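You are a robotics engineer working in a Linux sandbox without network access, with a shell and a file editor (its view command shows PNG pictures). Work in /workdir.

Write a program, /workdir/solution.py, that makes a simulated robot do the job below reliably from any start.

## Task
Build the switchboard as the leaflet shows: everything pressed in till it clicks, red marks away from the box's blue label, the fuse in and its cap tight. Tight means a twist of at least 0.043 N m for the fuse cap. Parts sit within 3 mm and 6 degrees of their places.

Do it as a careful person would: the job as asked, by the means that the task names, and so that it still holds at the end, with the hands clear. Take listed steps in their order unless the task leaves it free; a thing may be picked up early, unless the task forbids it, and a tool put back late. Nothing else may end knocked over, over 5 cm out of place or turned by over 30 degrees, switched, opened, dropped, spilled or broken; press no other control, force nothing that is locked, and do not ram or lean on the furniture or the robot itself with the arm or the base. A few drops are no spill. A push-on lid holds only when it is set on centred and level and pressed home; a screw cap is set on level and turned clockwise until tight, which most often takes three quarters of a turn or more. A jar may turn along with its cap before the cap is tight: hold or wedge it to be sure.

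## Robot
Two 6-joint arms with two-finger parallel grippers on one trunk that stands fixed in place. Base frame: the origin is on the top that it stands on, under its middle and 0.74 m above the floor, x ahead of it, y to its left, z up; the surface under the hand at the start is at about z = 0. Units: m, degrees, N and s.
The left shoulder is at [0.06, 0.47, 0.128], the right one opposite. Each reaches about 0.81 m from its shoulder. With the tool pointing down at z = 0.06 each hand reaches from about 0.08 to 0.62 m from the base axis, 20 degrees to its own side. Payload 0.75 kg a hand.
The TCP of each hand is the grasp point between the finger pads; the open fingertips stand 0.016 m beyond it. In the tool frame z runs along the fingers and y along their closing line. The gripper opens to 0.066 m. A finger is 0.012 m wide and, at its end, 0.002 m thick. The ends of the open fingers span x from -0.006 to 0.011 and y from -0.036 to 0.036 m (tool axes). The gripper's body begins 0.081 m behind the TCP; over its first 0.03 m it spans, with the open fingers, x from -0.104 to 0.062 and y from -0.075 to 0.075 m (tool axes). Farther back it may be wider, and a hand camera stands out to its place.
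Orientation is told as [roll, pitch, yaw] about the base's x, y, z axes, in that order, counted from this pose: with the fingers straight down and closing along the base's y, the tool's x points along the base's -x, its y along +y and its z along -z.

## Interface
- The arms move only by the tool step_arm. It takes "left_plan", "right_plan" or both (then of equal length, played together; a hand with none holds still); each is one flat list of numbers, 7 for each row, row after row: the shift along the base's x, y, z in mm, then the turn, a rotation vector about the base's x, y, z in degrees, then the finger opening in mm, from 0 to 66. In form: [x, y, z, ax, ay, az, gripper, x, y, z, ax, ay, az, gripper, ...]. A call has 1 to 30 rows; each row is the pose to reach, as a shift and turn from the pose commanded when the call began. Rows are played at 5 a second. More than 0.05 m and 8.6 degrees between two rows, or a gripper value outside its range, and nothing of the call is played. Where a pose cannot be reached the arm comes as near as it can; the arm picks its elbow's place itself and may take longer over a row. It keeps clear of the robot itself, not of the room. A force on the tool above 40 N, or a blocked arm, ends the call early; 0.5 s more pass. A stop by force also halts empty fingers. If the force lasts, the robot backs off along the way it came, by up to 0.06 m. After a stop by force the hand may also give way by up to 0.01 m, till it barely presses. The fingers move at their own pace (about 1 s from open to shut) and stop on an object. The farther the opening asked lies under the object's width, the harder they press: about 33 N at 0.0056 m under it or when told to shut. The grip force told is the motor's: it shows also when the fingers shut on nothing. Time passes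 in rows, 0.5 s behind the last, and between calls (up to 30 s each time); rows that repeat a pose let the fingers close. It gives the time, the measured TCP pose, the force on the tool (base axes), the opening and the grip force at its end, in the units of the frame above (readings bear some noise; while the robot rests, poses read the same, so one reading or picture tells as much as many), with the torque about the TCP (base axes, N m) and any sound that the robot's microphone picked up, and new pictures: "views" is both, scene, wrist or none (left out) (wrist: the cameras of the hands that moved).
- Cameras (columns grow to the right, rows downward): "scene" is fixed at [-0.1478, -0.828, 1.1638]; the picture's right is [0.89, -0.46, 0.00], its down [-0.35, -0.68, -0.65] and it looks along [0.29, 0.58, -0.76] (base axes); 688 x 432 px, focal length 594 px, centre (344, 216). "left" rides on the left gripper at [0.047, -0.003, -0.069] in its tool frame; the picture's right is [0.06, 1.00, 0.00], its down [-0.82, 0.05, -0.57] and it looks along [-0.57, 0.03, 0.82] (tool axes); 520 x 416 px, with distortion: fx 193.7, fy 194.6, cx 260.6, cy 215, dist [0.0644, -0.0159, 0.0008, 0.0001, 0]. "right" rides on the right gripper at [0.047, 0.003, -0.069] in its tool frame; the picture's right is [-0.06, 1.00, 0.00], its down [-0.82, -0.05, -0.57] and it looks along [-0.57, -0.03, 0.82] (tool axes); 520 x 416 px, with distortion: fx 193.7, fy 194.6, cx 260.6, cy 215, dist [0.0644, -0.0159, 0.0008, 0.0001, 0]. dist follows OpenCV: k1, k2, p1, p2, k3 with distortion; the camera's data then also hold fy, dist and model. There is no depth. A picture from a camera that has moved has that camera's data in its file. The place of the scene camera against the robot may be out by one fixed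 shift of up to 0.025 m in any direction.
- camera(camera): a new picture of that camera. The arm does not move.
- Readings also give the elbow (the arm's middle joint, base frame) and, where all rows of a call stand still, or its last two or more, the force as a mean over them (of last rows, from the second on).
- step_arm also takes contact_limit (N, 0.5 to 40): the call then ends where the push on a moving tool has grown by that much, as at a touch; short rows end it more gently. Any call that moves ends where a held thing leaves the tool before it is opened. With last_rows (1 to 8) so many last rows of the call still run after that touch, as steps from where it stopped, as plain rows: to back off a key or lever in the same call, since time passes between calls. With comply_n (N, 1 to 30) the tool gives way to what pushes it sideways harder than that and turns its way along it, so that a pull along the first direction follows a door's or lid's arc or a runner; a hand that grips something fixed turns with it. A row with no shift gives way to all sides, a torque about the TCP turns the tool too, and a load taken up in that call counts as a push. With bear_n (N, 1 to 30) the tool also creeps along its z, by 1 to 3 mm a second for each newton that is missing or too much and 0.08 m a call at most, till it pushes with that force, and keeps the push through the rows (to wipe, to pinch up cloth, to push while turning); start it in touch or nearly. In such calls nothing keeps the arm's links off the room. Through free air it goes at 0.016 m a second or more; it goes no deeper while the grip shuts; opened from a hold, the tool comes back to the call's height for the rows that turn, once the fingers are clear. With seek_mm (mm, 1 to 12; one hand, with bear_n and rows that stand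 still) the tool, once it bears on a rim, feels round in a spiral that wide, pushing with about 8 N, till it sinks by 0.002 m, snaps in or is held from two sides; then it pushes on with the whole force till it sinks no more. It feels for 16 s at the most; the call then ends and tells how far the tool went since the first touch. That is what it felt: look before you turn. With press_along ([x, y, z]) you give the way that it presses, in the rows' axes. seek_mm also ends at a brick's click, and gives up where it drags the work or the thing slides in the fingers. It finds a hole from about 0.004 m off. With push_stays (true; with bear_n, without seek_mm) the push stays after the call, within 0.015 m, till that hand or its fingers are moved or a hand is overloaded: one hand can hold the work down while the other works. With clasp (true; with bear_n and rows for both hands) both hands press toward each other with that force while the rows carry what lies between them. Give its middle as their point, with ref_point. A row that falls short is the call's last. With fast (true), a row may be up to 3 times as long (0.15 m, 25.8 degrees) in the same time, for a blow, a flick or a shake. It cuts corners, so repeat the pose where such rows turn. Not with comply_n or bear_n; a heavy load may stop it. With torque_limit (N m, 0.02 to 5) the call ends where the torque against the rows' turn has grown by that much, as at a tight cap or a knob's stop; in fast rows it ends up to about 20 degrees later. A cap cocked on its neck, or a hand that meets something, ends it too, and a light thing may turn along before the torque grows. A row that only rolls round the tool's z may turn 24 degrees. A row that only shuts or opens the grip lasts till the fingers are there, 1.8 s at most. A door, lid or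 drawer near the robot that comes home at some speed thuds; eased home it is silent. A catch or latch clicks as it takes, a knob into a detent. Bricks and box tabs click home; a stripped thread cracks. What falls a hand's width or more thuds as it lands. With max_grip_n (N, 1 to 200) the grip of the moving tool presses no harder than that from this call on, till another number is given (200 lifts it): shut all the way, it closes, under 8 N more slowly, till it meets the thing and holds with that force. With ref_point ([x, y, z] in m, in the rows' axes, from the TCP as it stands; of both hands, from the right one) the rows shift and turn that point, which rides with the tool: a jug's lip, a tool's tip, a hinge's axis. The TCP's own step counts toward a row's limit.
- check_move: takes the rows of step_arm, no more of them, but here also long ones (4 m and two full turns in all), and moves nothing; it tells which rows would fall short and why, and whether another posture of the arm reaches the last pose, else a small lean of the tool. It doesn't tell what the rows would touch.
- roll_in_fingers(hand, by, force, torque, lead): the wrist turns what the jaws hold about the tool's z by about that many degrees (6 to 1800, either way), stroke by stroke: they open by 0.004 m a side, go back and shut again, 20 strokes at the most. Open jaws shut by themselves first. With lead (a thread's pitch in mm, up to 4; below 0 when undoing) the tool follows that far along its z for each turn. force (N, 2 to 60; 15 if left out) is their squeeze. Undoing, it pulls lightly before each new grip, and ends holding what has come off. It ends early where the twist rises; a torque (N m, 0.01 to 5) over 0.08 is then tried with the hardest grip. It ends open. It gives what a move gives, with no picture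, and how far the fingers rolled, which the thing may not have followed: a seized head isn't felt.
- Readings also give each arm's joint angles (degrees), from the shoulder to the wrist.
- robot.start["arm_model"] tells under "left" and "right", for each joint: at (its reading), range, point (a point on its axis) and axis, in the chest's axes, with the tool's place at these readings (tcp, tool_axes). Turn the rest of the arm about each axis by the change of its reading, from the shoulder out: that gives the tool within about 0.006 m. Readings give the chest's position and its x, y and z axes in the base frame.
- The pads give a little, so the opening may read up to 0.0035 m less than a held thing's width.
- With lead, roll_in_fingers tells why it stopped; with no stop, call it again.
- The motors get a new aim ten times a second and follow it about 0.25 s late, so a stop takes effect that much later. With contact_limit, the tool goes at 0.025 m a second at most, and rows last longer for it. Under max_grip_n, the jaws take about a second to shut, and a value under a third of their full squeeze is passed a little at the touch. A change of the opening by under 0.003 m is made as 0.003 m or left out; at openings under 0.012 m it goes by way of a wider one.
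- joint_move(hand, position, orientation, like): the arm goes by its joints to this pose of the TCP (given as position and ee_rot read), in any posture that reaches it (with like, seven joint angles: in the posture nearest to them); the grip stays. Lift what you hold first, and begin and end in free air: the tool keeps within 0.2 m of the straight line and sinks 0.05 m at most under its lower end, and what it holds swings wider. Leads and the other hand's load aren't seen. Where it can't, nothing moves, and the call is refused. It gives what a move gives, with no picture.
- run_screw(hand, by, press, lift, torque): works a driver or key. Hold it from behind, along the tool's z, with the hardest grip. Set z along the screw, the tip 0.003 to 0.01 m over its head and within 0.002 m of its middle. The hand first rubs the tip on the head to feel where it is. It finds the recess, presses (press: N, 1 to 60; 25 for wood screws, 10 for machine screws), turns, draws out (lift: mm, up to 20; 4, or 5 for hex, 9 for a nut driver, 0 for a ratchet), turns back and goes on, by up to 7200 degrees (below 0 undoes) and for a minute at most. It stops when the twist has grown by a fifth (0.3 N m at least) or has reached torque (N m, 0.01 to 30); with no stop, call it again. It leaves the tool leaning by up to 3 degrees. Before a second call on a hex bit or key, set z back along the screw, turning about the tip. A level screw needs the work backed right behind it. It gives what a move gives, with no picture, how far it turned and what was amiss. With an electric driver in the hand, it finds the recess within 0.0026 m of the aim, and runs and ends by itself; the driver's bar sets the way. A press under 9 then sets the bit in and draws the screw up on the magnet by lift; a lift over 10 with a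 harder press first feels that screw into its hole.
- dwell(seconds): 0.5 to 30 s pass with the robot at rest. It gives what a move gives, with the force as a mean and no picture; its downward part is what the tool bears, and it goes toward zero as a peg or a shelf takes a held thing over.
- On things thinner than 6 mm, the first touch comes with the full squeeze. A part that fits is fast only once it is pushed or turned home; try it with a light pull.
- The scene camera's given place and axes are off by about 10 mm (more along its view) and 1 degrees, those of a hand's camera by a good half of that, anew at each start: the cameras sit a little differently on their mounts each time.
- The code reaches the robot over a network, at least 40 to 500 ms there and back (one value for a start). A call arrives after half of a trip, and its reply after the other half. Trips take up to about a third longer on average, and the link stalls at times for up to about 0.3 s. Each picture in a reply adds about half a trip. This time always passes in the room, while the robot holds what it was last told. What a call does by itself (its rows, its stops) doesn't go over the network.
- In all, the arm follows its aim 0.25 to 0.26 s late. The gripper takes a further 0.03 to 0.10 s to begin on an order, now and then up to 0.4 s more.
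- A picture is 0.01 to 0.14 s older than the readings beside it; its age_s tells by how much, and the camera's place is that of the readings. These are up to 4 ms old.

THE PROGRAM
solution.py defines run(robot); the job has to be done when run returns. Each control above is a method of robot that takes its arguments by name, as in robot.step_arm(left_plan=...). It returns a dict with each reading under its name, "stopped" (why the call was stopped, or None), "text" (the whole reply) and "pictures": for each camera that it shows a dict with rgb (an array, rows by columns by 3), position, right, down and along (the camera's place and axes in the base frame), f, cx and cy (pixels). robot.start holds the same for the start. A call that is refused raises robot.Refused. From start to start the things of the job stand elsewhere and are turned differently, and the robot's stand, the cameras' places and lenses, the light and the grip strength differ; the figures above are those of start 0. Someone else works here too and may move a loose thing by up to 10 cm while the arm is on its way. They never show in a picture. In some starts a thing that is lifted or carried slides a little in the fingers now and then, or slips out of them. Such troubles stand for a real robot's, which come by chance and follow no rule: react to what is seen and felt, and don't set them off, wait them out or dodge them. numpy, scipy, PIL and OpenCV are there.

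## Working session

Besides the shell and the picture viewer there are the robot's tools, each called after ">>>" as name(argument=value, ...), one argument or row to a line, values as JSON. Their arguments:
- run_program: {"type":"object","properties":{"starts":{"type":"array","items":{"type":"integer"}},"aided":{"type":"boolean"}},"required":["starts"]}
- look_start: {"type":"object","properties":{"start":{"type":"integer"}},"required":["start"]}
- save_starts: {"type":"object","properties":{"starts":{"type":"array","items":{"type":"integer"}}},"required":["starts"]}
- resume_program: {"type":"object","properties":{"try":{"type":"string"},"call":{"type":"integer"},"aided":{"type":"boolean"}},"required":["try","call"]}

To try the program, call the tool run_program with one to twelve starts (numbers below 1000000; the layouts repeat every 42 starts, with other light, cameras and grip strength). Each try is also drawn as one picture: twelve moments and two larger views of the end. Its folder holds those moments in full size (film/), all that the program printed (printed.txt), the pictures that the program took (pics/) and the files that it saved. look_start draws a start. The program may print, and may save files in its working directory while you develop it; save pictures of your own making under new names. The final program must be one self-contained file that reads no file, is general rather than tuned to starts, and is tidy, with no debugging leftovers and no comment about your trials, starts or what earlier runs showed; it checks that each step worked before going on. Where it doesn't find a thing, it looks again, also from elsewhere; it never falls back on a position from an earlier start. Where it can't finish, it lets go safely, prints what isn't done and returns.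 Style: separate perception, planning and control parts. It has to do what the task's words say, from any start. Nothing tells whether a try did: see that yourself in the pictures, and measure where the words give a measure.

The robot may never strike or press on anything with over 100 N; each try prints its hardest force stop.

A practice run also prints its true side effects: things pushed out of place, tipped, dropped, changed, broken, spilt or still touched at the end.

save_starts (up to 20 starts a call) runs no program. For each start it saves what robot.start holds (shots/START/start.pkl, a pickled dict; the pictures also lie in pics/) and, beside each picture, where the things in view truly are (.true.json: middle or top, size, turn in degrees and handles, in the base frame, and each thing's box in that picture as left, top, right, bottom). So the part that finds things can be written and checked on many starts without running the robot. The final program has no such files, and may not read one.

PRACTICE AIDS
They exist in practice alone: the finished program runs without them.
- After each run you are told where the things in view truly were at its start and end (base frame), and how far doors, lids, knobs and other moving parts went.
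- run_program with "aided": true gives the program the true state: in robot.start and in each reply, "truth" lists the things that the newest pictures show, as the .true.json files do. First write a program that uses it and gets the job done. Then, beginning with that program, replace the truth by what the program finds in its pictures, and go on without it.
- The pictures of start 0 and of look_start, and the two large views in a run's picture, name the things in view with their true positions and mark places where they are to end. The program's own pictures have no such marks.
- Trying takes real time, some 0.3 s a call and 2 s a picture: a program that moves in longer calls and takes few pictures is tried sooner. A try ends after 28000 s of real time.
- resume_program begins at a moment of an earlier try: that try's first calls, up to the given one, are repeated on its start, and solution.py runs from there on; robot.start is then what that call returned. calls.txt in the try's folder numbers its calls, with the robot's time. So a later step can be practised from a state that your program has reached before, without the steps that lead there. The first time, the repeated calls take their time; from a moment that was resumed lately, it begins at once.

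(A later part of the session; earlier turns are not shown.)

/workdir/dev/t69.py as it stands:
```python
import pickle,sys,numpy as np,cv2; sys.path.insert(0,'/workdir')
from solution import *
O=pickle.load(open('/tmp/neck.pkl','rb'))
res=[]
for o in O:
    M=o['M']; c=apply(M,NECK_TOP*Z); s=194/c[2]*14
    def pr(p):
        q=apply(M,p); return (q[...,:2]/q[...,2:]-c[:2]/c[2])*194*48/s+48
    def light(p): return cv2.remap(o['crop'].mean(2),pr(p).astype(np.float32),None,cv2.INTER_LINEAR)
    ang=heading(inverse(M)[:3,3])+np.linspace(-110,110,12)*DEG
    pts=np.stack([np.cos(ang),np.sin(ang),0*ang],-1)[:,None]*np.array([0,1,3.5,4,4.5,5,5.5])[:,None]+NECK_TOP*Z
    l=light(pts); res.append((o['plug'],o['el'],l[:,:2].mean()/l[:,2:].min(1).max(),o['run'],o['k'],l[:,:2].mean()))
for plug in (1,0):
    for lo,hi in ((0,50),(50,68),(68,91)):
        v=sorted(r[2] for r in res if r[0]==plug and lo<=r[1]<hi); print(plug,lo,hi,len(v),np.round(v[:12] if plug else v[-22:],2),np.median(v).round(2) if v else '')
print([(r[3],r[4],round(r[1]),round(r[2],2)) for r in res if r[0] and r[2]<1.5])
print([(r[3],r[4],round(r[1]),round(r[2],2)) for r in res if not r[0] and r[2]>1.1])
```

```bash
cd /workdir && sed -n 140,179p src/20_parts.py; cat dev/t68.py; cat dev/x_fuse.py dev/x_drop2.py; sed -n 272,280p src/35_world.py
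```

```text
PRINT = (30, FACE_HEIGHT + 0.1)
BELL = ((5.8, -6.4), (3, 3.5), (1.2, 5.4))
ROUND_RESTS = [(0, 0, 0), (0, 90, 0), (0, 180, 0)]
SHAPES = {
    'box': box_shape(),
    'switch': module_shape(False, [('white', rocker(9.4, both(20.5), 0)), ('red', rocker(4, (15.6, 18.5), 0.1))]),
    'fuse holder': module_shape(False, [('dark', rod(5.9, (30, 35.2)))], turns=2),
    'pilot light': module_shape(False, [('green', cuboid(both(6.3), both(13.1), (30, 32)))], turns=2),
    'bell push': module_shape(False, [('yellow', cuboid(both(9), (-16.6, 13.4), (30, 33.3))),
                                      ('black', np.concatenate([cuboid(both(half), [y], (33, 33.4)) for half, y in BELL])),
                                      ('red', cuboid(both(3.8), (16.6, 19.5), PRINT))]),
    'socket': module_shape(True, [('red', cuboid(both(3.9), (18.1, 20.9), PRINT)),
                                  ('black', rod(4.1, PRINT, 0, 10.4, 10))]
                           + [('black', rod(2.7, PRINT, x, -11.6, 8)) for x in both(9.55)]),
    'regulator': module_shape(True, [('red', cuboid(both(3.9), (17.2, 20), PRINT)), ('steel', rod(3, (30, 40.5)))]),
    'frame': frame_shape(),
    'knob': Shape([('dark', rod(12.4, (0.1, KNOB_HEIGHT))), ('red', cuboid(both(1.5), (1, 12), (15, 16.1))),
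                   ('black', rod(3.3, (0, 1), sides=8))], ROUND_RESTS),
    'fuse cap': Shape([('dark', rod(9.15, (0.1, 17.8))), ('black', rod(6.8, (0, 1), sides=12))], ROUND_RESTS, turns=12),
    'fuse': Shape([('steel', rod(3, (0, 5), sides=12)), ('white', rod(3, (5, 27), sides=12)),
                   ('steel', rod(3, (27, 32), sides=12))], ROUND_RESTS[:2], turns=12, spacing=0.8),
    'block': Shape([('wood', cuboid(both(22), both(22), (0, 15.5)))], [(0, 0, 0)], turns=4),
}
# The robot's own footings: each arm's plate and column, and the post between the arms.
ARM_FOOT = Shape([('dark', apply(planar(0, 0, np.pi / 8), rod(108, (0, 12), sides=8))), ('dark', rod(61, (0, 85), sides=12))], [], spacing=50)
POST = Shape([('white', rod(50, (0, 30), sides=12)), ('dark', rod(30, (0, 200), sides=8))], [], spacing=50)
FOOTINGS = [(ARM_FOOT, shift(SHOULDER[hand] * (1, 1, 0))) for hand in HANDS] + [(POST, np.eye(4))]
FUSE_IN_BLOCK = shift(5 * Z)
FRAME_OVER = rigid(turn(np.pi * X), 8 * Z)

# The modules in the leaflet's order, each with its middle in the box's frame. The blue label is at -y.
SLOTS = [(kind, shift((x * PITCH, y, PLATE_TOP - BODY_HEIGHT))) for kind, x, y in (
    ('switch', -2.5, ROW), ('socket', -1, ROW), ('switch', 0.5, ROW), ('socket', 2, ROW),
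    ('fuse holder', -2.5, -ROW), ('pilot light', -1.5, -ROW), ('switch', -0.5, -ROW),
    ('bell push', 0.5, -ROW), ('regulator', 2, -ROW))]
FRAME_SEATS = [shift((0, y, PLATE_TOP)) for y in (ROW, -ROW)]
HOLDER, REGULATOR = 4, 8
# In their modules' frames: the seat of the knob and of the fuse cap, the fuse's seat, and the tops of neck and shaft.
FACE_SEAT, FUSE_SEAT, NECK_TOP, SHAFT_TOP = shift(FACE_HEIGHT * Z), shift(14 * Z), 35.2, 40.5
CAP_ON_NECK, CAP_PITCH = shift(33.5 * Z), 1.4
import os; os.environ['OMP_NUM_THREADS']=os.environ['OPENBLAS_NUM_THREADS']='1'
import pickle,sys,glob,re; sys.path.insert(0,'/workdir')
import solution as S; from solution import *
S.note=lambda *a:0
def joints(r,hand):
    return np.delete(np.array(r[hand+'_joint angles']),2)*DEG
out=[]
for d in sorted(glob.glob('runs/04[2-4]_*')+glob.glob('runs/05[23]_*')):
    if not os.path.exists(d+'/cp_2.pkl'): continue
    N=open(d+'/notes.txt').read().split('\n')
    c3=int([l for l in N if 'CHECKPOINT 3 ' in l][0].split()[-1]); c2=int([l for l in N if 'CHECKPOINT 2 ' in l][0].split()[-1])
    ins=[int(l[1:].split()[0]) for l in N if 'inserted' in l and int(l[1:].split()[0])>c2]
    if not ins: continue
    end=[int(l[1:].split()[0]) for l in N if ('SEATED fuse ' in l or 'not where it was left' in l) and int(l[1:].split()[0])>ins[0]]
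    if not end: continue
    L=pickle.load(open(d+'/log.pkl','rb'))
    try: job=S.restore(d+'/cp_2.pkl',None)
    except Exception as e: print(d,e); continue
    w=job.world; holder=job.fitted[HOLDER]
    for k in list(range(c2-4,c2+1))+list(range(ins[0]-14,end[0]+1)):
        r=L[k][2]
        if not r.get('pictures'): continue
        hand,p=list(r['pictures'].items())[0]; arm=job.worker.arms[hand]; arm.reply=r
        arm._read(r) if hasattr(arm,'_read') else 0
        v=View({**p,'rgb':cv2.imdecode(p['rgb'],1)},hand,arm.joints,arm.opening,arm.casts); w.prepare(v)
        w.loosen(w.box,BOX_CREEP/4); w.measure(v,w.box)
        M=w.in_camera(v,holder); c=apply(M,NECK_TOP*Z)
        if v.label_at(c[None])[0]<0 or norm(c)>300: continue
        px=v.project(c); eye=inverse(M)[:3,3]-NECK_TOP*Z
        s=194/c[2]*14; crop=cv2.warpAffine(v.image,np.array([[48/s,0,48-px[0]*48/s],[0,48/s,48-px[1]*48/s]]),(96,96),flags=cv2.INTER_CUBIC)
        out.append(dict(run=d[5:],k=k,plug=k>ins[0],view=v,M=M,crop=crop,el=np.arcsin(unit(eye)[2])/DEG,dist=norm(eye)))
for o in out: o.pop("view")
pickle.dump(out,open('/tmp/neck.pkl','wb')); print(len(out),sum(o['plug'] for o in out))
A=[o for o in out if o['plug']][:84]; B=[o for o in out if not o['plug']][:42]
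T=[np.clip(o['crop'][:,:,::-1]*1.2,0,255).astype(np.uint8) for o in A+B]; T+=[T[0]*0]*(-len(T)%14)
cv2.imwrite('m1.png',np.vstack([np.hstack(T[i:i+14]) for i in range(0,len(T),14)]))

def run(robot):
    job = restore('/workdir/runs/044_start330/cp_2.pkl', robot)
    w = job.world; k = job.worker; k.troubles = Trouble, robot.Refused, np.linalg.LinAlgError
    for t in w.things: t.ever_fallen = False
    job.planner.relief.update(w)
    f = job.choose('fuse'); block = f.parent
    k.bring(f, block, (shift((9, 3, 17)) @ ANY_TURN), np.zeros(12))
    hand = f.parent
    pose = shift(w.pose_of(block)[:3, 3] + (9, 3, 15.5) - (k.where(hand) @ f.pose)[:3, 3]) @ k.where(hand)
    k.glide(hand, shift(4 * Z) @ pose); k.lower(hand, pose)
    k.release(); k.rise(hand, 80); w.lose(f, pose[:3, 3] + (20, 20, 0))
    job.persist = lambda step: step()

    job.work(list(job.steps())[-2:-1])

_follow = Worker.follow
_state = dict(step=0, done=set(), rng=None)
CHANCE = {'knob': 0.3, 'fuse cap': 0.6, 'fuse': 1.0}
def follow(self, hand, path, free):
    rng = _state['rng']
    if self.load is not None and len(path) > 8 and _state['step'] not in _state['done'] and _sys._getframe(1).f_code.co_name == 'travel':
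        _state['done'].add(_state['step'])
        if rng.random() < CHANCE.get(self.load.kind, 0):
            where = np.array([apply(self.world.hand_pose(hand, q) @ self.load.pose, self.load.shape.middle) for q in path])
            over = np.flatnonzero(self.world.box.shape.distance(apply(inverse(self.world.box.pose), where * (1, 1, 0) + 20 * Z)) < 5)
            k = rng.choice(over) if len(over) and rng.random() < (0.4 if self.load.kind in ('knob', 'fuse', 'fuse cap') else 0.9) else rng.integers(2, len(path))
            arm = self.arms[hand]; _follow(self, hand, path[:max(k, 1)], True)
            note('DROP', self.load.kind, where[max(k, 1) - 1].round(), 'in box', apply(inverse(self.world.box.pose), where[max(k, 1) - 1]).round())
            arm.jaws = OPEN; arm.play(list(arm.aim(np.array(path[max(k, 1) - 1:k + 3]), 0)) + [arm.aim(path[min(k + 2, len(path) - 1)], 0)] * 3); self.rise(hand, 20); arm.set_jaws(0)
            self.check_load(hand)
    return _follow(self, hand, path, free)
Worker.follow = follow
_persist = Job.persist
def persist(self, step):
    _state['step'] += 1
    return _persist(self, step)
Job.persist = persist
def run(robot):
    _state['rng'] = np.random.default_rng(int(abs(robot.start['left_position'][0] * 1e4 + robot.start['right_position'][1] * 3e4)) + 1)
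    job = Job(robot)
    job.work(list(job.steps()))
        if best.score < 0.72 or best.score < still.score + 0.08 + 0.4 * (1 - best.score):
            return self.measure(view, thing)
        note('   SLID', thing.kind, thing.fallen, still.score, best.score, mm(inverse(guess) @ best.pose))  #D
        self.loosen(thing, play)
        return self.measure(view, thing, best.pose, turned(play, thing.pose) / 25)

    def prepare(self, view):
        view.hide_fingers(self.mounts[view.hand])
        cells = self.arm_cells[view.hand]
```

```bash
cd /workdir && sed -n 300,450p src/40_planning.py; python dev/t69.py
```

```text
    @staticmethod
    def _cheapest_carries(cost, ends, grip_costs, holder):
        """The takings and settings down, as (place, hand, grip), of the best way from place 0 or from a hand."""
        stages, to_go = [], ends
        for _ in range(4):
            arrive = cost + to_go[:, None, None].astype(np.float32)
            onward = arrive.min(0)
            stages.append((to_go, arrive.argmin(0), onward + grip_costs + 6))
            better = np.minimum(ends, (cost + stages[-1][2].astype(np.float32)).min((1, 2)))
            if np.allclose(better, to_go):
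                break
            to_go = better
        _, target, onward = stages[-1]
        if holder is None:
            steps, place, total = [], 0, (cost[0] + onward).min()
        else:
            place = target[holder, -1]
            steps, total = [(place, holder, cost.shape[2] - 1)], cost[place, holder, -1] + stages[-1][0][place]
            stages.pop()
        if not np.isfinite(total):
            return [], total
        for _, target, onward in stages[::-1]:
            if np.isinf(ends[place]):
                side, tool = np.unravel_index((cost[place] + onward).argmin(), onward.shape)
                steps += [(place, side, tool), (target[side, tool], side, tool)]
                place = target[side, tool]
        return steps, total

    def laying_pose(self, thing, width):
        """Where the hand, pointing down, can let its load down on the table just as it hangs."""
        height = max(-apply(rigid(DOWN) @ thing.pose, thing.shape.corners)[:, 2].min(), TIP[2] + 2)
        yaws = np.arange(0, 360, 30) * DEG
        poses = np.concatenate([planar(x, y, yaws, height) for x, y, _ in self.staging_places(thing)]) @ rigid(DOWN)
        return poses[(self.posture_cost(thing.parent, shift(HOVER * Z) @ poses) + 9 * self.crowding(poses, width)).argmin()]

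    def poke(self, thing, spot, hands):
        """The hand, pose and opening with which the fingertips bear best on a spot of a part in the box."""
        pokes = RIM_POKES if thing.kind == 'frame' else TIP_POKES
        poses, opening = self.world.pose_of(thing) @ shift(spot) @ pokes.poses[pokes.poses[:, 2, 2] < -0.7], pokes.widths[0]
        contents = [other for other in self.world.things if other.parent is self.world.box]
        cost = (angle_between(poses[:, :3, 2], -Z) / (12 * DEG)) ** 2 + self.room_cost(poses, opening - JAW_ROOM, contents)
        costs = np.array([cost + self.posture_cost(hand, shift(HOVER * Z) @ poses) + 2 * (hand != hands[0]) for hand in hands])
        side, best = np.unravel_index(costs.argmin(), costs.shape)
        if np.isinf(costs.min()):
            raise Trouble(f'the {thing.kind} is out of reach for pressing')
        return hands[side], poses[best], opening

    def stroke(self, seat, grips, hands, without):
        """The hand, and its poses in a seat's frame, for a long and upright clockwise turn about the seat's axis."""
        spins, options = planar(0, 0, -np.arange(0, 2 * np.pi - 1e-6, TURNING_STEP)), []
        for hand, grip in itertools.product(hands, grips):
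            poses = seat @ spins @ grip
            free = self.posture_cost(hand, shift(HOVER * Z) @ poses) + self.room_cost(poses, 18, without) < 7
            counts = [np.r_[np.roll(free, -first), False].argmin() for first in range(len(free))]
            if max(counts) > 1:
                cost = (angle_between(grip[:3, 2], -Z) / (10 * DEG)) ** 2 + 40 / (max(counts) - 1)
                options.append((cost, hand, np.roll(spins, -np.argmax(counts), 0)[:max(counts)] @ grip))
        if not options:
            raise Trouble('there is no room to turn the cap')
        return min(options, key=lambda option: option[0])[1:]

    def viewpoints(self, point, facing=Z, distances=(150, 200, 260), tried=(), hands=HANDS, without=()):
        """Hands and poses from which a point is seen squarely to a face and unlike before, the best first."""
        azimuth, height, distance, aside = lattice(np.arange(0, 360, 15) * DEG, np.array([30, 42, 55, 70, 85]) * DEG,
                                                   distances, np.array([0, 15, 28]) * DEG).T
        toward = np.c_[np.cos(azimuth) * np.cos(height), np.sin(azimuth) * np.cos(height), np.sin(height)]
        right = np.c_[-np.sin(azimuth), np.cos(azimuth), 0 * azimuth]
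        along = (turn(-aside[:, None] * right) @ -toward[..., None])[..., 0]
        cameras = rigid(np.stack([right, np.cross(along, right), along], -1), point + distance[:, None] * toward)
        cost = aside - 3 * np.log(np.maximum(toward @ facing - 0.15, 1e-4) * (150 / distance) ** 2)
        for before in tried:
            cost += 6 * np.maximum(1 - norm(cameras[:, :3, 3] - before) / 90, 0)
        scene = [(thing.shape, shift(-point) @ self.world.pose_of(thing)) for thing in self.world.standing() if thing not in without]
        cost += 8 * np.isfinite(render(scene, toward)[0])
        options = []
        for hand in hands:
            poses = cameras @ inverse(self.world.mounts[hand])
            total = cost + self.posture_cost(hand, poses)
            best = np.argsort(total)[:300]
            total = total[best] + 2 * self.room_cost(shift(-15 * Z) @ poses[best], OPEN - JAW_ROOM)
            options += [(worth, hand, pose) for worth, pose in zip(total, poses[best]) if worth < 18]
        options.sort(key=lambda option: option[0])
        while options:
            _, hand, pose = options[0]
            yield hand, pose
            options = [option for option in options if option[1] != hand or norm(option[2][:3, 3] - pose[:3, 3]) > 45]

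    def routes(self, hand, joints, goal, width, load=None):
        """Paths of joint angles to a pose, straight or over a higher or nearer way, the clearest first."""
        world, options = self.world, []
        start, end = world.hand_pose(hand, joints), world.joints_for(hand, goal)
        for height, reach in ((0, 700), (100, 595), (150, 590), (220, 570), (220, 440), (300, 540), (300, 420)):
            corners = [joints, end]
            if height:
                corners[1:1] = [within_range(world.joints_for(hand, raised(hand, pose, height, reach))) for pose in (start, goal)]
            path = np.concatenate([joint_steps(a, b) for a, b in zip(corners, corners[1:])])
            poses = np.array([world.hand_pose(hand, angles) for angles in path])
            crowding = self.crowding(poses, width)
            low = apply(poses, TIP[None])
            if load is not None:
                low = apply(poses @ load.pose, load.shape.points[::10])
            gaps = np.minimum(self.gaps(low), low[..., 2]).min(1)
            crowding = np.maximum(crowding, (28 - gaps) / 22)
            options.append((len(path) / 30 + (crowding ** 2).sum() + 50 * np.maximum(crowding - 0.9, 0).sum(), path))
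        note('  route', [round(float(o[0]), 1) for o in options]) if min(o[0] for o in options) > 5 else 0  #D
        options.sort(key=lambda option: option[0])
        return [path for cost, path in options if cost < 2 * options[0][0] + 25]


POSTS = [(FEET[0][0], 40)] + [(SHOULDER[hand][:2], 70) for hand in HANDS]


def raised(hand, pose, height, reach):
    """A pose lifted to a height, and drawn in till the wrist is within a reach of the shoulder."""
    pose = shift(max(height - pose[2, 3], 0) * Z) @ pose
    wrist = pose[:3, 3] - HAND_LENGTH * pose[:3, 2] - SHOULDER[hand]
    allowed = np.sqrt(max(reach ** 2 - wrist[2] ** 2, 200 ** 2))
    return shift(min(allowed / norm(wrist[:2]) - 1, 0) * wrist * (1, 1, 0)) @ pose


def way_out(thing, pose):
    """The way by which a hand at this pose leaves a part: upward, but along the fingers where they reach into a frame."""
    return -pose[:3, 2] if thing.kind == 'frame' else Z


def within_range(joints):
    return np.clip(joints, JOINT_RANGE[:, 0] + 5 * DEG, JOINT_RANGE[:, 1] - 5 * DEG)


def near_the_body(poses):
    return min((norm(poses[..., :2, 3] - middle) - radius).min() for middle, radius in POSTS) < 170


def joint_steps(first, last):
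    count = int((np.abs(last - first) / (np.array([3, 3, 4, 7, 5, 7]) * DEG)).max()) + 1
    return first + (last - first) * np.arange(1, count + 1)[:, None] / count


def radial_pose(hand, azimuth, reach, height, lean=0):
    """The hand pointing down, its camera toward the shoulder. The azimuth counts toward the other arm."""
    return (shift(SHOULDER[hand] * (1, 1, 0)) @ planar(0, 0, -SIDE[hand] * azimuth * DEG)
            @ rigid(turn(-lean * DEG * Y) @ DOWN, (reach, 0, height)))


def survey_poses(hand, aside=0):
    outer = hand == 'right'
    for reach, height, lean, azimuths in ((200, 270, -20, (-25, 35, 95)[not outer:]), (300, 270, 0, (85, 50, 15, -20)[:3 + outer]),
                                          (410, 250, 0, (-25, 5, 40, 75)[not outer:]), (470, 240, 20, (62, 40, 17, -5)[:3 + outer])):
        for azimuth in azimuths:
            yield radial_pose(hand, azimuth + aside, reach, height, lean)
1 0 50 7 [1.27 1.38 1.38 1.44 1.46 1.56 2.19] 1.44
1 50 68 51 [0.66 0.7  0.77 0.77 0.93 0.93 0.95 1.03 1.13 1.26 1.32 1.38] 2.06
1 68 91 81 [0.58 0.66 1.13 1.19 1.51 1.65 1.86 2.12 2.16 2.26 2.33 2.34] 3.35
0 0 50 17 [0.08 0.2  0.21 0.21 0.44 0.52 0.54 0.57 0.58 0.59 0.62 0.7  0.84 0.85 0.88 1.12 1.18] 0.58
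0 50 68 8 [0.57 0.6  0.81 0.87 0.91 1.59 1.81 3.66] 0.89
0 68 91 74 [2.04 2.06 2.1  2.11 2.19 2.23 2.24 2.25 2.29 2.42 2.47 2.66 2.78 2.81 2.82 2.86 3.13 3.38 3.86 4.24 4.48 5.02] 1.31
[('052_start344', 968, 77, np.float32(0.66)), ('053_start352', 906, 58, np.float32(1.26)), ('053_start352', 907, 58, np.float32(1.13)), ('053_start352', 910, 45, np.float32(1.38)), ('053_start352', 911, 45, np.float32(1.44)), ('053_start353', 887, 58, np.float32(1.32)), ('053_start355', 949, 58, np.float32(0.93)), ('053_start355', 950, 58, np.float32(1.03)), ('053_start356', 932, 46, np.float32(1.46)), ('053_start356', 947, 44, np.float32(1.38)), ('053_start356', 948, 44, np.float32(1.27)), ('053_start359', 825, 78, np.float32(0.58)), ('053_start359', 829, 59, np.float32(0.7)), ('053_start359', 830, 59, np.float32(0.66)), ('053_start359', 835, 58, np.float32(1.38)), ('053_start359', 836, 58, np.float32(1.38)), ('053_start359', 840, 58, np.float32(0.93)), ('053_start359', 841, 58, np.float32(0.95)), ('053_start359', 845, 86, np.float32(1.19)), ('053_start359', 846, 86, np.float32(1.13)), ('053_start359', 850, 58, np.float32(0.77)), ('053_start359', 851, 58, np.float32(0.77))]
[('042_start249', 762, 74, np.float32(2.06)), ('042_start301', 827, 71, np.float32(1.56)), ('042_start303', 878, 71, np.float32(1.57)), ('042_start305', 869, 85, np.float32(2.47)), ('042_start305', 871, 84, np.float32(2.81)), ('042_start307', 918, 83, np.float32(2.66)), ('042_start307', 920, 83, np.float32(2.24)), ('042_start309', 845, 48, np.float32(1.18)), ('042_start309', 858, 67, np.float32(3.66)), ('043_start312', 794, 81, np.float32(2.23)), ('043_start313', 879, 77, np.float32(1.19)), ('043_start314', 823, 72, np.float32(1.19)), ('043_start314', 825, 68, np.float32(1.54)), ('043_start315', 837, 60, np.float32(1.59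)), ('043_start315', 839, 57, np.float32(1.81)), ('043_start316', 793, 82, np.float32(3.38)), ('043_start317', 816, 86, np.float32(2.1)), ('043_start317', 818, 86, np.float32(1.86)), ('043_start318', 801, 69, np.float32(2.11)), ('043_start320', 789, 75, np.float32(4.48)), ('043_start322', 906, 83, np.float32(2.78)), ('043_start323', 840, 70, np.float32(1.3)), ('043_start326', 924, 71, np.float32(1.57)), ('043_start326', 926, 69, np.float32(2.29)), ('044_start328', 826, 70, np.float32(1.99)), ('044_start331', 931, 68, np.float32(1.28)), ('044_start332', 848, 86, np.float32(1.68)), ('044_start333', 884, 74, np.float32(5.02)), ('044_start335', 808, 81, np.float32(2.86)), ('044_start336', 821, 71, np.float32(3.13)), ('044_start337', 1019, 71, np.float32(2.0)), ('044_start338', 795, 49, np.float32(1.12)), ('044_start338', 810, 69, np.float32(1.79)), ('052_start340', 1220, 75, np.float32(1.21)), ('052_start341', 883, 89, np.float32(1.38)), ('052_start341', 885, 89, np.float32(1.65)), ('052_start342', 879, 68, np.float32(1.22)), ('052_start345', 1315, 71, np.float32(1.42)), ('052_start345', 1317, 69, np.float32(1.3)), ('052_start346', 1019, 70, np.float32(1.17)), ('052_start346', 1021, 68, np.float32(1.33)), ('052_start347', 960, 76, np.float32(2.04)), ('053_start350', 920, 76, np.float32(2.25)), ('053_start351', 883, 73, np.float32(1.35)), ('053_start351', 885, 71, np.float32(3.86)), ('053_start353', 849, 70, np.float32(1.32)), ('053_start353', 851, 69, np.float32(4.24)), ('053_start355', 928, 76, np.float32(2.19)), ('053_start356', 908, 80, np.float32(2.82)), ('053_start356', 910, 80, np.float32(2.42))]
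```

```bash
cd /workdir && sed -n 130,447p src/30_vision.py
```

```text
    index = np.flatnonzero(((shape.sides * toward[:, None]).sum(-1) > 0).any(1))
    index = index[view.label_at(apply(pose, shape.points[index])) >= 0]
    points = apply(pose, shape.points[index])
    normals = edge_normals(view, points, shape.steps[index] @ pose[:3, :3].T)[1]
    across = np.c_[normals / view.focal, np.zeros(len(index))]
    rays = np.concatenate([points / points[:, 2:] + reach * across for reach in (0.15, -0.15, 1.2, -1.2)])
    depth, item, _, colour, facing = render([(shape, pose), *others], rays)
    painted = norm(colour[:len(index)] - colour[len(index):2 * len(index)]) > 0
    colour[item >= 0] *= 0.68 + 0.32 * (facing[item >= 0] @ up)[:, None]
    if shape.by_hue:
        colour -= colour.mean(1, keepdims=True)
    depth, colour = depth.reshape(4, -1)[:2] - points[:, 2], colour.reshape(4, -1, 3)
    contrast = colour[0] - colour[1]
    good = painted & (np.abs(depth).min(0) < 1) & (depth.min(0) > -1.5) & (norm(contrast) > 25)
    good &= norm(colour[2] - colour[3] - contrast) < 0.5 * norm(contrast)
    return index[good], contrast[good]


def edge_profiles(view, pixels, normals, contrast, reach):
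    """How much of the expected change of colour is found at each offset along the normals."""
    offsets = np.arange(-reach - 1, reach + 1.01, 0.5)
    line = pixels[:, None] + offsets[:, None] * normals[:, None]
    colours = sum(view.sample(line + aside * normals[:, None, ::-1] * (1, -1)) for aside in (-1, 0, 1)) / 3
    change = np.einsum('ijk,ik->ij', colours[:, 4:] - colours[:, :-4], contrast)
    return offsets[2:-2], change / (contrast ** 2).sum(1)[:, None]


def nearest_peaks(offsets, strength, expected, spread):
    """The offset and strength of each profile's best peak near where it is expected."""
    peak = np.zeros(strength.shape, bool)
    peak[:, 1:-1] = (strength[:, 1:-1] >= strength[:, :-2]) & (strength[:, 1:-1] > strength[:, 2:])
    worth = peak * strength * np.exp(-0.5 * ((offsets - np.reshape(expected, (-1, 1))) / spread) ** 2)
    rows, best = np.arange(len(worth)), np.clip(worth.argmax(1), 1, len(offsets) - 2)
    before, top, after = (strength[rows, best + k] for k in (-1, 0, 1))
    fine = np.clip((before - after) / np.minimum(before - 2 * top + after, -1e-6), -1, 1)
    return offsets[best] + 0.25 * fine, np.where(worth[rows, best] > 0, top, 0)


class EdgeFit:
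    """A shape's pose in the camera's frame, fitted to a picture's edges from a guess and its covariance.

    score is the share of its edges that were found; information and pull are the normal equations of the
    picture alone, for a small change of the fitted pose.
    """

    def __init__(self, view, shape, guess, covariance, others, up):
        self.pose, self.score, self.length = guess, 0.0, 0.0
        self.information, self.pull = np.zeros((6, 6)), np.zeros(6)
        prior, scatter = np.linalg.inv(covariance), np.linalg.cholesky(covariance)
        random, reach = np.random.default_rng(0), None
        for _ in range(5):
            index, contrast = visible_edges(view, shape, self.pose, others, up)
            if len(index) < 8:
                self.score = self.length = 0.0
                return
            points = shape.points[index]
            pixels, normals, lengths = edge_normals(view, apply(self.pose, points),
                                                    shape.steps[index] @ self.pose[:3, :3].T)
            nudged = view.project(apply(self.pose @ twist(1e-4 * np.eye(6)), points))
            slope = ((nudged - pixels) * normals).sum(-1).T / 1e-4
            if reach is None:
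                doubt = np.percentile(norm(slope @ scatter), 80)
                reach = np.clip(2.5 * doubt, 3, 36)
            offsets, strength = edge_profiles(view, pixels, normals, contrast, int(reach))
            change = np.zeros(6)
            if reach > 4:
                tries = random.normal(size=(3000, 6)) @ scatter.T * min(1, reach / 2.5 / doubt)
                tries[0] = 0
                some = random.permutation(len(index))[:200]
                smooth = cv2.GaussianBlur(np.clip(strength[some], -0.1, 0.5), (0, 0), reach / 4, sigmaY=0.01)
                smooth[:, [0, -1]] = 0
                cell = np.clip(np.rint(2 * (slope[some] @ tries.T - offsets[0])).astype(int), 0, len(offsets) - 1)
                change = tries[np.take_along_axis(smooth, cell, 1).sum(0).argmax()]
            gone, share = untwist(inverse(guess) @ self.pose), np.minimum(lengths / 3, 1)
            for spread in (4, 3, 2, 1.5) if reach > 4 else (2, 1.5, 1, 1):
                found, height = nearest_peaks(offsets, strength, slope @ change, spread)
                weight = share * np.clip(height / 0.25, 0, 1) ** 2 / (1 + (2 * (found - slope @ change) / spread) ** 2) ** 2
                weight *= 5 / (1 + weight.sum() / 150)
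                self.information = slope.T @ (slope * weight[:, None])
                change = np.linalg.solve(self.information + prior, slope.T @ (weight * found) - prior @ gone)
            miss = found - slope @ change
            self.pose, self.pull = self.pose @ twist(change), slope.T @ (weight * miss)
            self.score = np.average((height > 0.12) & (np.abs(miss) < 0.9), weights=lengths)
            self.length = lengths.sum()
            if reach <= 3 and np.percentile(np.abs(slope @ change), 90) < 0.7:
                return
            reach = max(3, reach / 2.2)

    def turn_by(self, angle, doubt=0.7 * DEG):
        """Puts another measurement of the turn about the shape's axis in place of the edges' own."""
        self.pose = self.pose @ planar(0, 0, angle)
        self.information[5] = self.information[:, 5] = self.pull[5] = 0
        self.information[5, 5] = doubt ** -2


def mark_angle(view, pose, held):
    """How far the knob's red mark runs askew of where this pose in the camera's frame has it, or None."""
    along, across = np.arange(2.5, 10.6, 0.5), np.arange(-6, 6.1, 0.2)
    points = apply(pose, lattice(along, across, [KNOB_HEIGHT])[:, (1, 0, 2)]).reshape(len(along), len(across), 3)
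    redness = cv2.blur(view.sample(view.project(points)) @ np.float32([1, -0.5, -0.5]), (5, 1))
    redness -= np.median(redness)
    peaks = redness.max(1)
    weights = np.maximum(redness - 0.35 * peaks[:, None], 1e-6)
    in_sight = held | (view.label_at(points[:, np.abs(across) < 1.5]) >= 0).all(1)
    rows = in_sight & (peaks > max(0.7 * peaks.max(), 20))
    if rows.sum() > 9 and unit(points[0, 0]) @ pose[:3, 2] < -0.3:
        return -np.arctan(np.polyfit(along[rows], (weights @ across / weights.sum(1))[rows], 1)[0])


def find_mount(views):
    """The camera's true pose on its hand, from the fingers' outline at several openings, as (share that fits, pose)."""
    nominal, edges = CAMERA_MOUNT[views[0].hand], []
    for first, last, count in ((TIP_FRONT + 32 * EDGE_FRONT, TIP_FRONT, 24), (TIP_FRONT, TIP_REAR, 6),
                               (TIP_REAR, TIP_REAR + 45 * EDGE_REAR, 30)):
        edges += [(first + (last - first) * k / (count + 3), unit(last - first)) for k in range(2, count + 2)]
    points, steps = np.swapaxes(edges, 0, 1)
    steps = np.concatenate([steps, steps * (-1, 1, -1)])
    points = [np.concatenate([(points + view.opening / 2 * Y) * (1, side, 1) for side in (1, -1)]) for view in views]

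    def mounted(error):
        return shift(error[..., :3]) @ nominal @ twist(error * (0, 0, 0, DEG, DEG, DEG))

    def outline(error):
        back = inverse(mounted(error))
        return [edge_normals(view, apply(back, p), steps @ back[:3, :3].T)[:2] for view, p in zip(views, points)]

    def refined(error):
        for reach in (4, 3, 2, 1.5):
            marks = []
            for view, (pixels, normals) in zip(views, outline(error)):
                found, height = nearest_peaks(*edge_profiles(view, pixels, normals, np.full((len(pixels), 3), 50.0), 8), 0, reach)
                marks.append((pixels + found[:, None] * normals, normals, np.clip(height / 0.3, 0, 1)))

            def misses(trial):
                return np.concatenate([((pixels - mark) * normals).sum(1) * weight
                                       for (pixels, _), (mark, normals, weight) in zip(outline(trial), marks)]
                                      + [trial / (10, 10, 10, 1.2, 1.2, 1.2)])
            result = least_squares(misses, error, loss='cauchy', f_scale=0.15 * reach, max_nfev=12)
            error = result.x
        sharp = np.concatenate([weight for _, _, weight in marks]) > 0.5
        return np.mean(sharp & (np.abs(result.fun[:-6]) < 0.6)), mounted(error)

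    tries = np.pad(lattice(*[np.arange(-20, 21, 2)] * 3), ((0, 0), (0, 3)))
    worth, fits = np.zeros(len(tries)), []
    for view, p, (_, normals) in zip(views, points, outline(np.zeros(6))):
        light = np.minimum(np.log(cv2.GaussianBlur(view.image.mean(2), (0, 0), 2.5)), np.log(90))
        pixels = view.project(apply(inverse(mounted(tries)), p[::2]))
        outer, inner = (cv2.remap(light, (pixels + s * normals[::2]).astype(np.float32), None, cv2.INTER_LINEAR,
                                  borderMode=cv2.BORDER_REPLICATE) for s in (4, -4))
        worth += (outer - inner).sum(1)
    for _ in range(8):
        start = tries[worth.argmax()]
        fits.append(refined(start))
        note('   mount try', start[:3], worth.max(), fits[-1][0]) if VERBOSE else 0  #D
        worth[norm(tries - start) < 4.5] = -np.inf
    return max(fits, key=lambda fit: fit[0])


def match_template(view, labels, camera, shape, rest, seed, span):
    """The pose near a seed, resting so on the table, that explains the most pixels, and the area it explains."""
    corners = apply(rest, shape.corners)
    height, radius = corners[:, 2].max() * 0.85, norm(corners[:, :2]).max()
    cell = max(1.2, radius / 22)
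    slant = norm(seed[:2] - camera[:2, 3]) / max(camera[2, 3] - height, 20)
    inner = int((radius + height * min(slant, 1.5)) / cell) + 1
    outer = inner + int(span / cell) + 1
    steps = np.arange(-outer, outer + 1) * cell
    ground = lattice(steps + seed[0], steps + seed[1], [height]).reshape(len(steps), len(steps), 3)
    seen = view.label_at(apply(inverse(camera), ground), labels)
    evidence = {c: np.where(seen < 0, np.float32(-0.1), SUPPORT[c, seen]) for c in set(shape.classes)}
    core = slice(outer - inner, outer + inner + 1)
    rays = ground[core, core].reshape(-1, 3) - camera[:3, 3]
    near = np.flatnonzero(norm(np.cross(unit(rays), np.r_[seed[:2], height / 2] - camera[:3, 3])) < shape.radius + 4)
    turns = shape.turns if rest[2, 2] > 0.99 else 1
    best = (-np.inf, None)
    for yaw in np.arange(0, 2 * np.pi / turns, min(15 * DEG, 7 / radius)):
        pose = planar(seed[0], seed[1], yaw) @ rest
        depth, solid, _ = shape.cast(apply(inverse(pose), camera[:3, 3]), rays[near] @ pose[:3, :3])
        template = np.full(len(rays), -1)
        template[near] = np.where(np.isfinite(depth), shape.classes[solid], -1)
        template = template.reshape(2 * inner + 1, -1)
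        worth = sum(cv2.matchTemplate(e, (template == c).astype(np.float32), cv2.TM_CCORR) for c, e in evidence.items())
        if worth.max() * cell ** 2 > best[0]:
            offset = (np.array(np.unravel_index(worth.argmax(), worth.shape)) - (outer - inner)) * cell
            best = worth.max() * cell ** 2, shift(np.r_[offset, 0]) @ pose
    return best


class Backdrop:
    """A picture held against the known things: how far each pixel speaks for a paint in front of them instead."""

    def __init__(self, view, camera, scene, over_table):
        self.view, self.eye, self.back = view, camera[:3, 3], inverse(camera)
        rays = view.rays(np.indices(view.labels.shape).reshape(2, -1)[::-1].T)
        self.depth, _, _, colour, normal = render(scene, rays)
        ground = apply(camera, rays * self.eye[2] / np.maximum(-rays @ camera[2, :3], 0.05)[:, None])
        free = ~view.hidden.ravel() & (np.isfinite(self.depth) | over_table(ground))
        surface = 2 * colour.sum(1) + (normal @ camera[2, :3] > 0.7)
        seen, odd = np.reshape(tones(view.image), (3, -1)).T, np.zeros(len(free))

        def oddness(misses):
            return np.minimum(0.5 * (misses ** 2).sum(1), 3)
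        for number in np.unique(surface[free]):
            misses = seen[free & (surface == number)] - np.median(seen[free & (surface == number)], 0)
            odd[free & (surface == number)] = oddness(misses / (1.5 * np.median(np.abs(misses), 0) + (0.08, 0.04, 0.04)))
        weight = free * np.where(ndimage.morphological_gradient(surface.reshape(view.labels.shape), 3).ravel(), 0.3, 1)
        self.gain = np.zeros((GREEN + 1, 2, len(free)), np.float32)
        for paint, (*means, scatter) in PAINT_TONES.items():
            self.gain[paint] = [weight * (odd - oddness((seen - mean) / scatter)) for mean in means]

    def evidence(self, points, classes, on_top):
        """How far the picture speaks for paints of these classes at these points."""
        points = apply(self.back, points)
        pixels = np.rint(self.view.project(points)).astype(int)
        inside = ((pixels >= 0) & (pixels < self.view.size)).all(-1)
        cells = (pixels[..., 1] * self.view.size[0] + pixels[..., 0]) * inside
        return self.gain[classes, on_top, cells] * (inside & (points[..., 2] < self.depth[cells] + 2))


def fit_to_backdrops(backdrops, shape, places, gaps, random):
    """The poses, however tilted and near one of these places, that the pictures agree on best, and their worths."""
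    points, normals, classes = shape.surface(random)

    def agreed(each):
        return (np.sum(each, 0) - np.max(each, 0) / 2) / (len(each) - 0.5)

    def worth(poses, count):
        placed, outward = apply(poses, points[:count]), normals[:count] @ np.swapaxes(poses[:, :3, :3], 1, 2)
        on_top = (outward[..., 2] > 0.6).astype(int)
        seen = [(backdrop.evidence(placed, classes[:count], on_top) * (outward * unit(backdrop.eye - placed)).sum(-1).clip(0)).mean(1)
                for backdrop in backdrops]
        room = gaps(placed - 2 * outward)
        sunk, afloat = np.clip(-room, 0, 2).mean(1), np.maximum(room.min(1) - 100 / count - 3, 0)
        return 4 * agreed(seen) - min(count / 40, 4) * sunk - afloat / 20

    def worths(poses, count):
        return np.concatenate([worth(some, count) for some in np.array_split(poses.reshape(-1, 4, 4), poses.size * count // 10 ** 6 + 1)])

    anchors = random.integers(len(points), size=len(places))
    best = np.argsort(-agreed([backdrop.evidence(places, classes[anchors], 1) for backdrop in backdrops]))[:400]
    best = np.repeat(best, 40)
    anchors = np.array([random.choice(np.flatnonzero(classes == paint), 40) for paint in classes[anchors[best[::40]]]]).ravel()
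    tilts = random.normal(size=(len(best), 3)) * random.uniform(0, 0.6 if shape.radius < 50 else 0.3, (len(best), 1))
    turns = turn(tilts) @ turn(random.uniform(0, 2 * np.pi, (len(best), 1)) * Z) @ random.choice(shape.rests, len(best))[:, :3, :3]
    poses, centred = rigid(turns, places[best]) @ shift(-points[anchors]), shift(shape.middle)
    scores = worths(poses, 50)
    for keep, step, count in [(200, 6, 50)] * 2 + [(60, 4, 100)] * 3 + [(24, 2.5, 250)] * 4 + [(16, 1.2, 400)] * 4:
        poses = poses[np.argsort(-scores)[:keep]]
        moves = random.normal(size=(keep, 30, 6)) * random.uniform(0.2, 1, (keep, 30, 1)) * step
        moves[..., 3:] *= 1.5 / shape.radius
        moves[:, 0] = 0
        tries = poses[:, None] @ centred @ twist(moves) @ inverse(centred)
        scores = worths(tries, count).reshape(keep, -1)
        poses, scores = tries[np.arange(keep), scores.argmax(1)], scores.max(1)
    return poses, scores


def window(view, shape, pose, margin):
    """The pixels round a shape, thinned out where there are many, and the size of their grid."""
    corners = apply(pose, shape.corners)
    if corners[:, 2].max() < 15:
        return np.zeros((0, 2), int), (0, 0), 1
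    pixels = view.project(corners[corners[:, 2] >= 15])
    low = np.maximum(pixels.min(0) - margin, 0).astype(int)
    high = np.minimum(pixels.max(0) + margin + 1, view.size).astype(int)
    step = 1 + int(np.sqrt(np.prod(np.maximum(high - low, 0))) / 90)
    columns, rows = (np.arange(a, b, step) for a, b in zip(low, high))
    return lattice(rows, columns)[:, ::-1].astype(int), (len(rows), len(columns)), step


class Likeness:
    """How well the pixels' classes bear out a shape at a pose, among other shapes.

    shown: the share of it that is in view; inside: the share of that which has the right class; bare: the
    share that shows the table instead; around: the share of its surround that shows the table or the others.
    """

    def __init__(self, view, shape, pose, others):
        self.shown = self.inside = self.bare = self.around = self.area = 0.0
        pixels, size, step = window(view, shape, pose, 6)
        if not len(pixels):
            return
        rays = view.rays(pixels)
        _, item, expected, _, _ = render([(shape, pose), *others], rays)
        whole = render([(shape, pose)], rays)[1] == 0
        seen, free = view.labels[pixels[:, 1], pixels[:, 0]], ~view.hidden[pixels[:, 1], pixels[:, 0]]
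        mine = (item == 0) & free
        ring = ndimage.binary_dilation(whole.reshape(size), iterations=max(2, 5 // step))
        ring = (ring & ~ndimage.binary_dilation(whole.reshape(size))).ravel() & free
        if mine.any() and ring.any():
            framed = view.project(apply(pose, shape.points))
            self.shown = mine.sum() / whole.sum() * ((framed > 0) & (framed < view.size)).all(1).mean()
            self.inside, self.bare = np.mean(SUPPORT[expected[mine], seen[mine]] > 0.5), np.mean(seen[mine] == TABLE)
            self.around = np.mean((seen[ring] == TABLE) | (item[ring] > 0))
            self.area = mine.sum() * step ** 2


def variant_support(view, variants, others):
    """For each of several (shape, pose) pairs with one outline, how well its face's markings match the picture."""
    pixels, size, step = window(view, *variants[0], 4)
    rays = view.rays(pixels)
    drawn = [render([variant], rays) for variant in variants]
    solid = np.all([depth < np.inf for depth, *_ in drawn], 0)
    solid &= (drawn[0][0] < render(others, rays)[0]) & ~view.hidden[pixels[:, 1], pixels[:, 0]]
    face = np.any([normal @ pose[:3, 2] > 0.9 for (*_, normal), (_, pose) in zip(drawn, variants)], 0)
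    telling = ndimage.binary_erosion((solid & face).reshape(size))
    if telling.sum() < 20:
        return np.zeros(len(variants))

    def logs(colours, blur):
        return np.log(cv2.GaussianBlur(colours.reshape(*size, 3).astype(np.float32), (0, 0), blur) + 15)[telling]
    seen = logs(view.image[pixels[:, 1], pixels[:, 0]], 0.6)
    misses = np.array([logs(colour, 0.6 + 0.5 / step) - seen for _, _, _, colour, _ in drawn])
    plain = np.ptp(misses, axis=0).max(1)
    misses -= np.median(misses[0, plain <= np.percentile(plain, 20) + 0.02], 0).clip(-0.9, 0.9).mean()
    misses -= np.median(misses, 1, keepdims=True).clip(-0.08, 0.08)
    costs = 0.5 * misses.mean(2) ** 2 + 6 * misses.var(2)
    return -8 * step ** 2 * np.minimum(costs, 0.5).sum(1)
```

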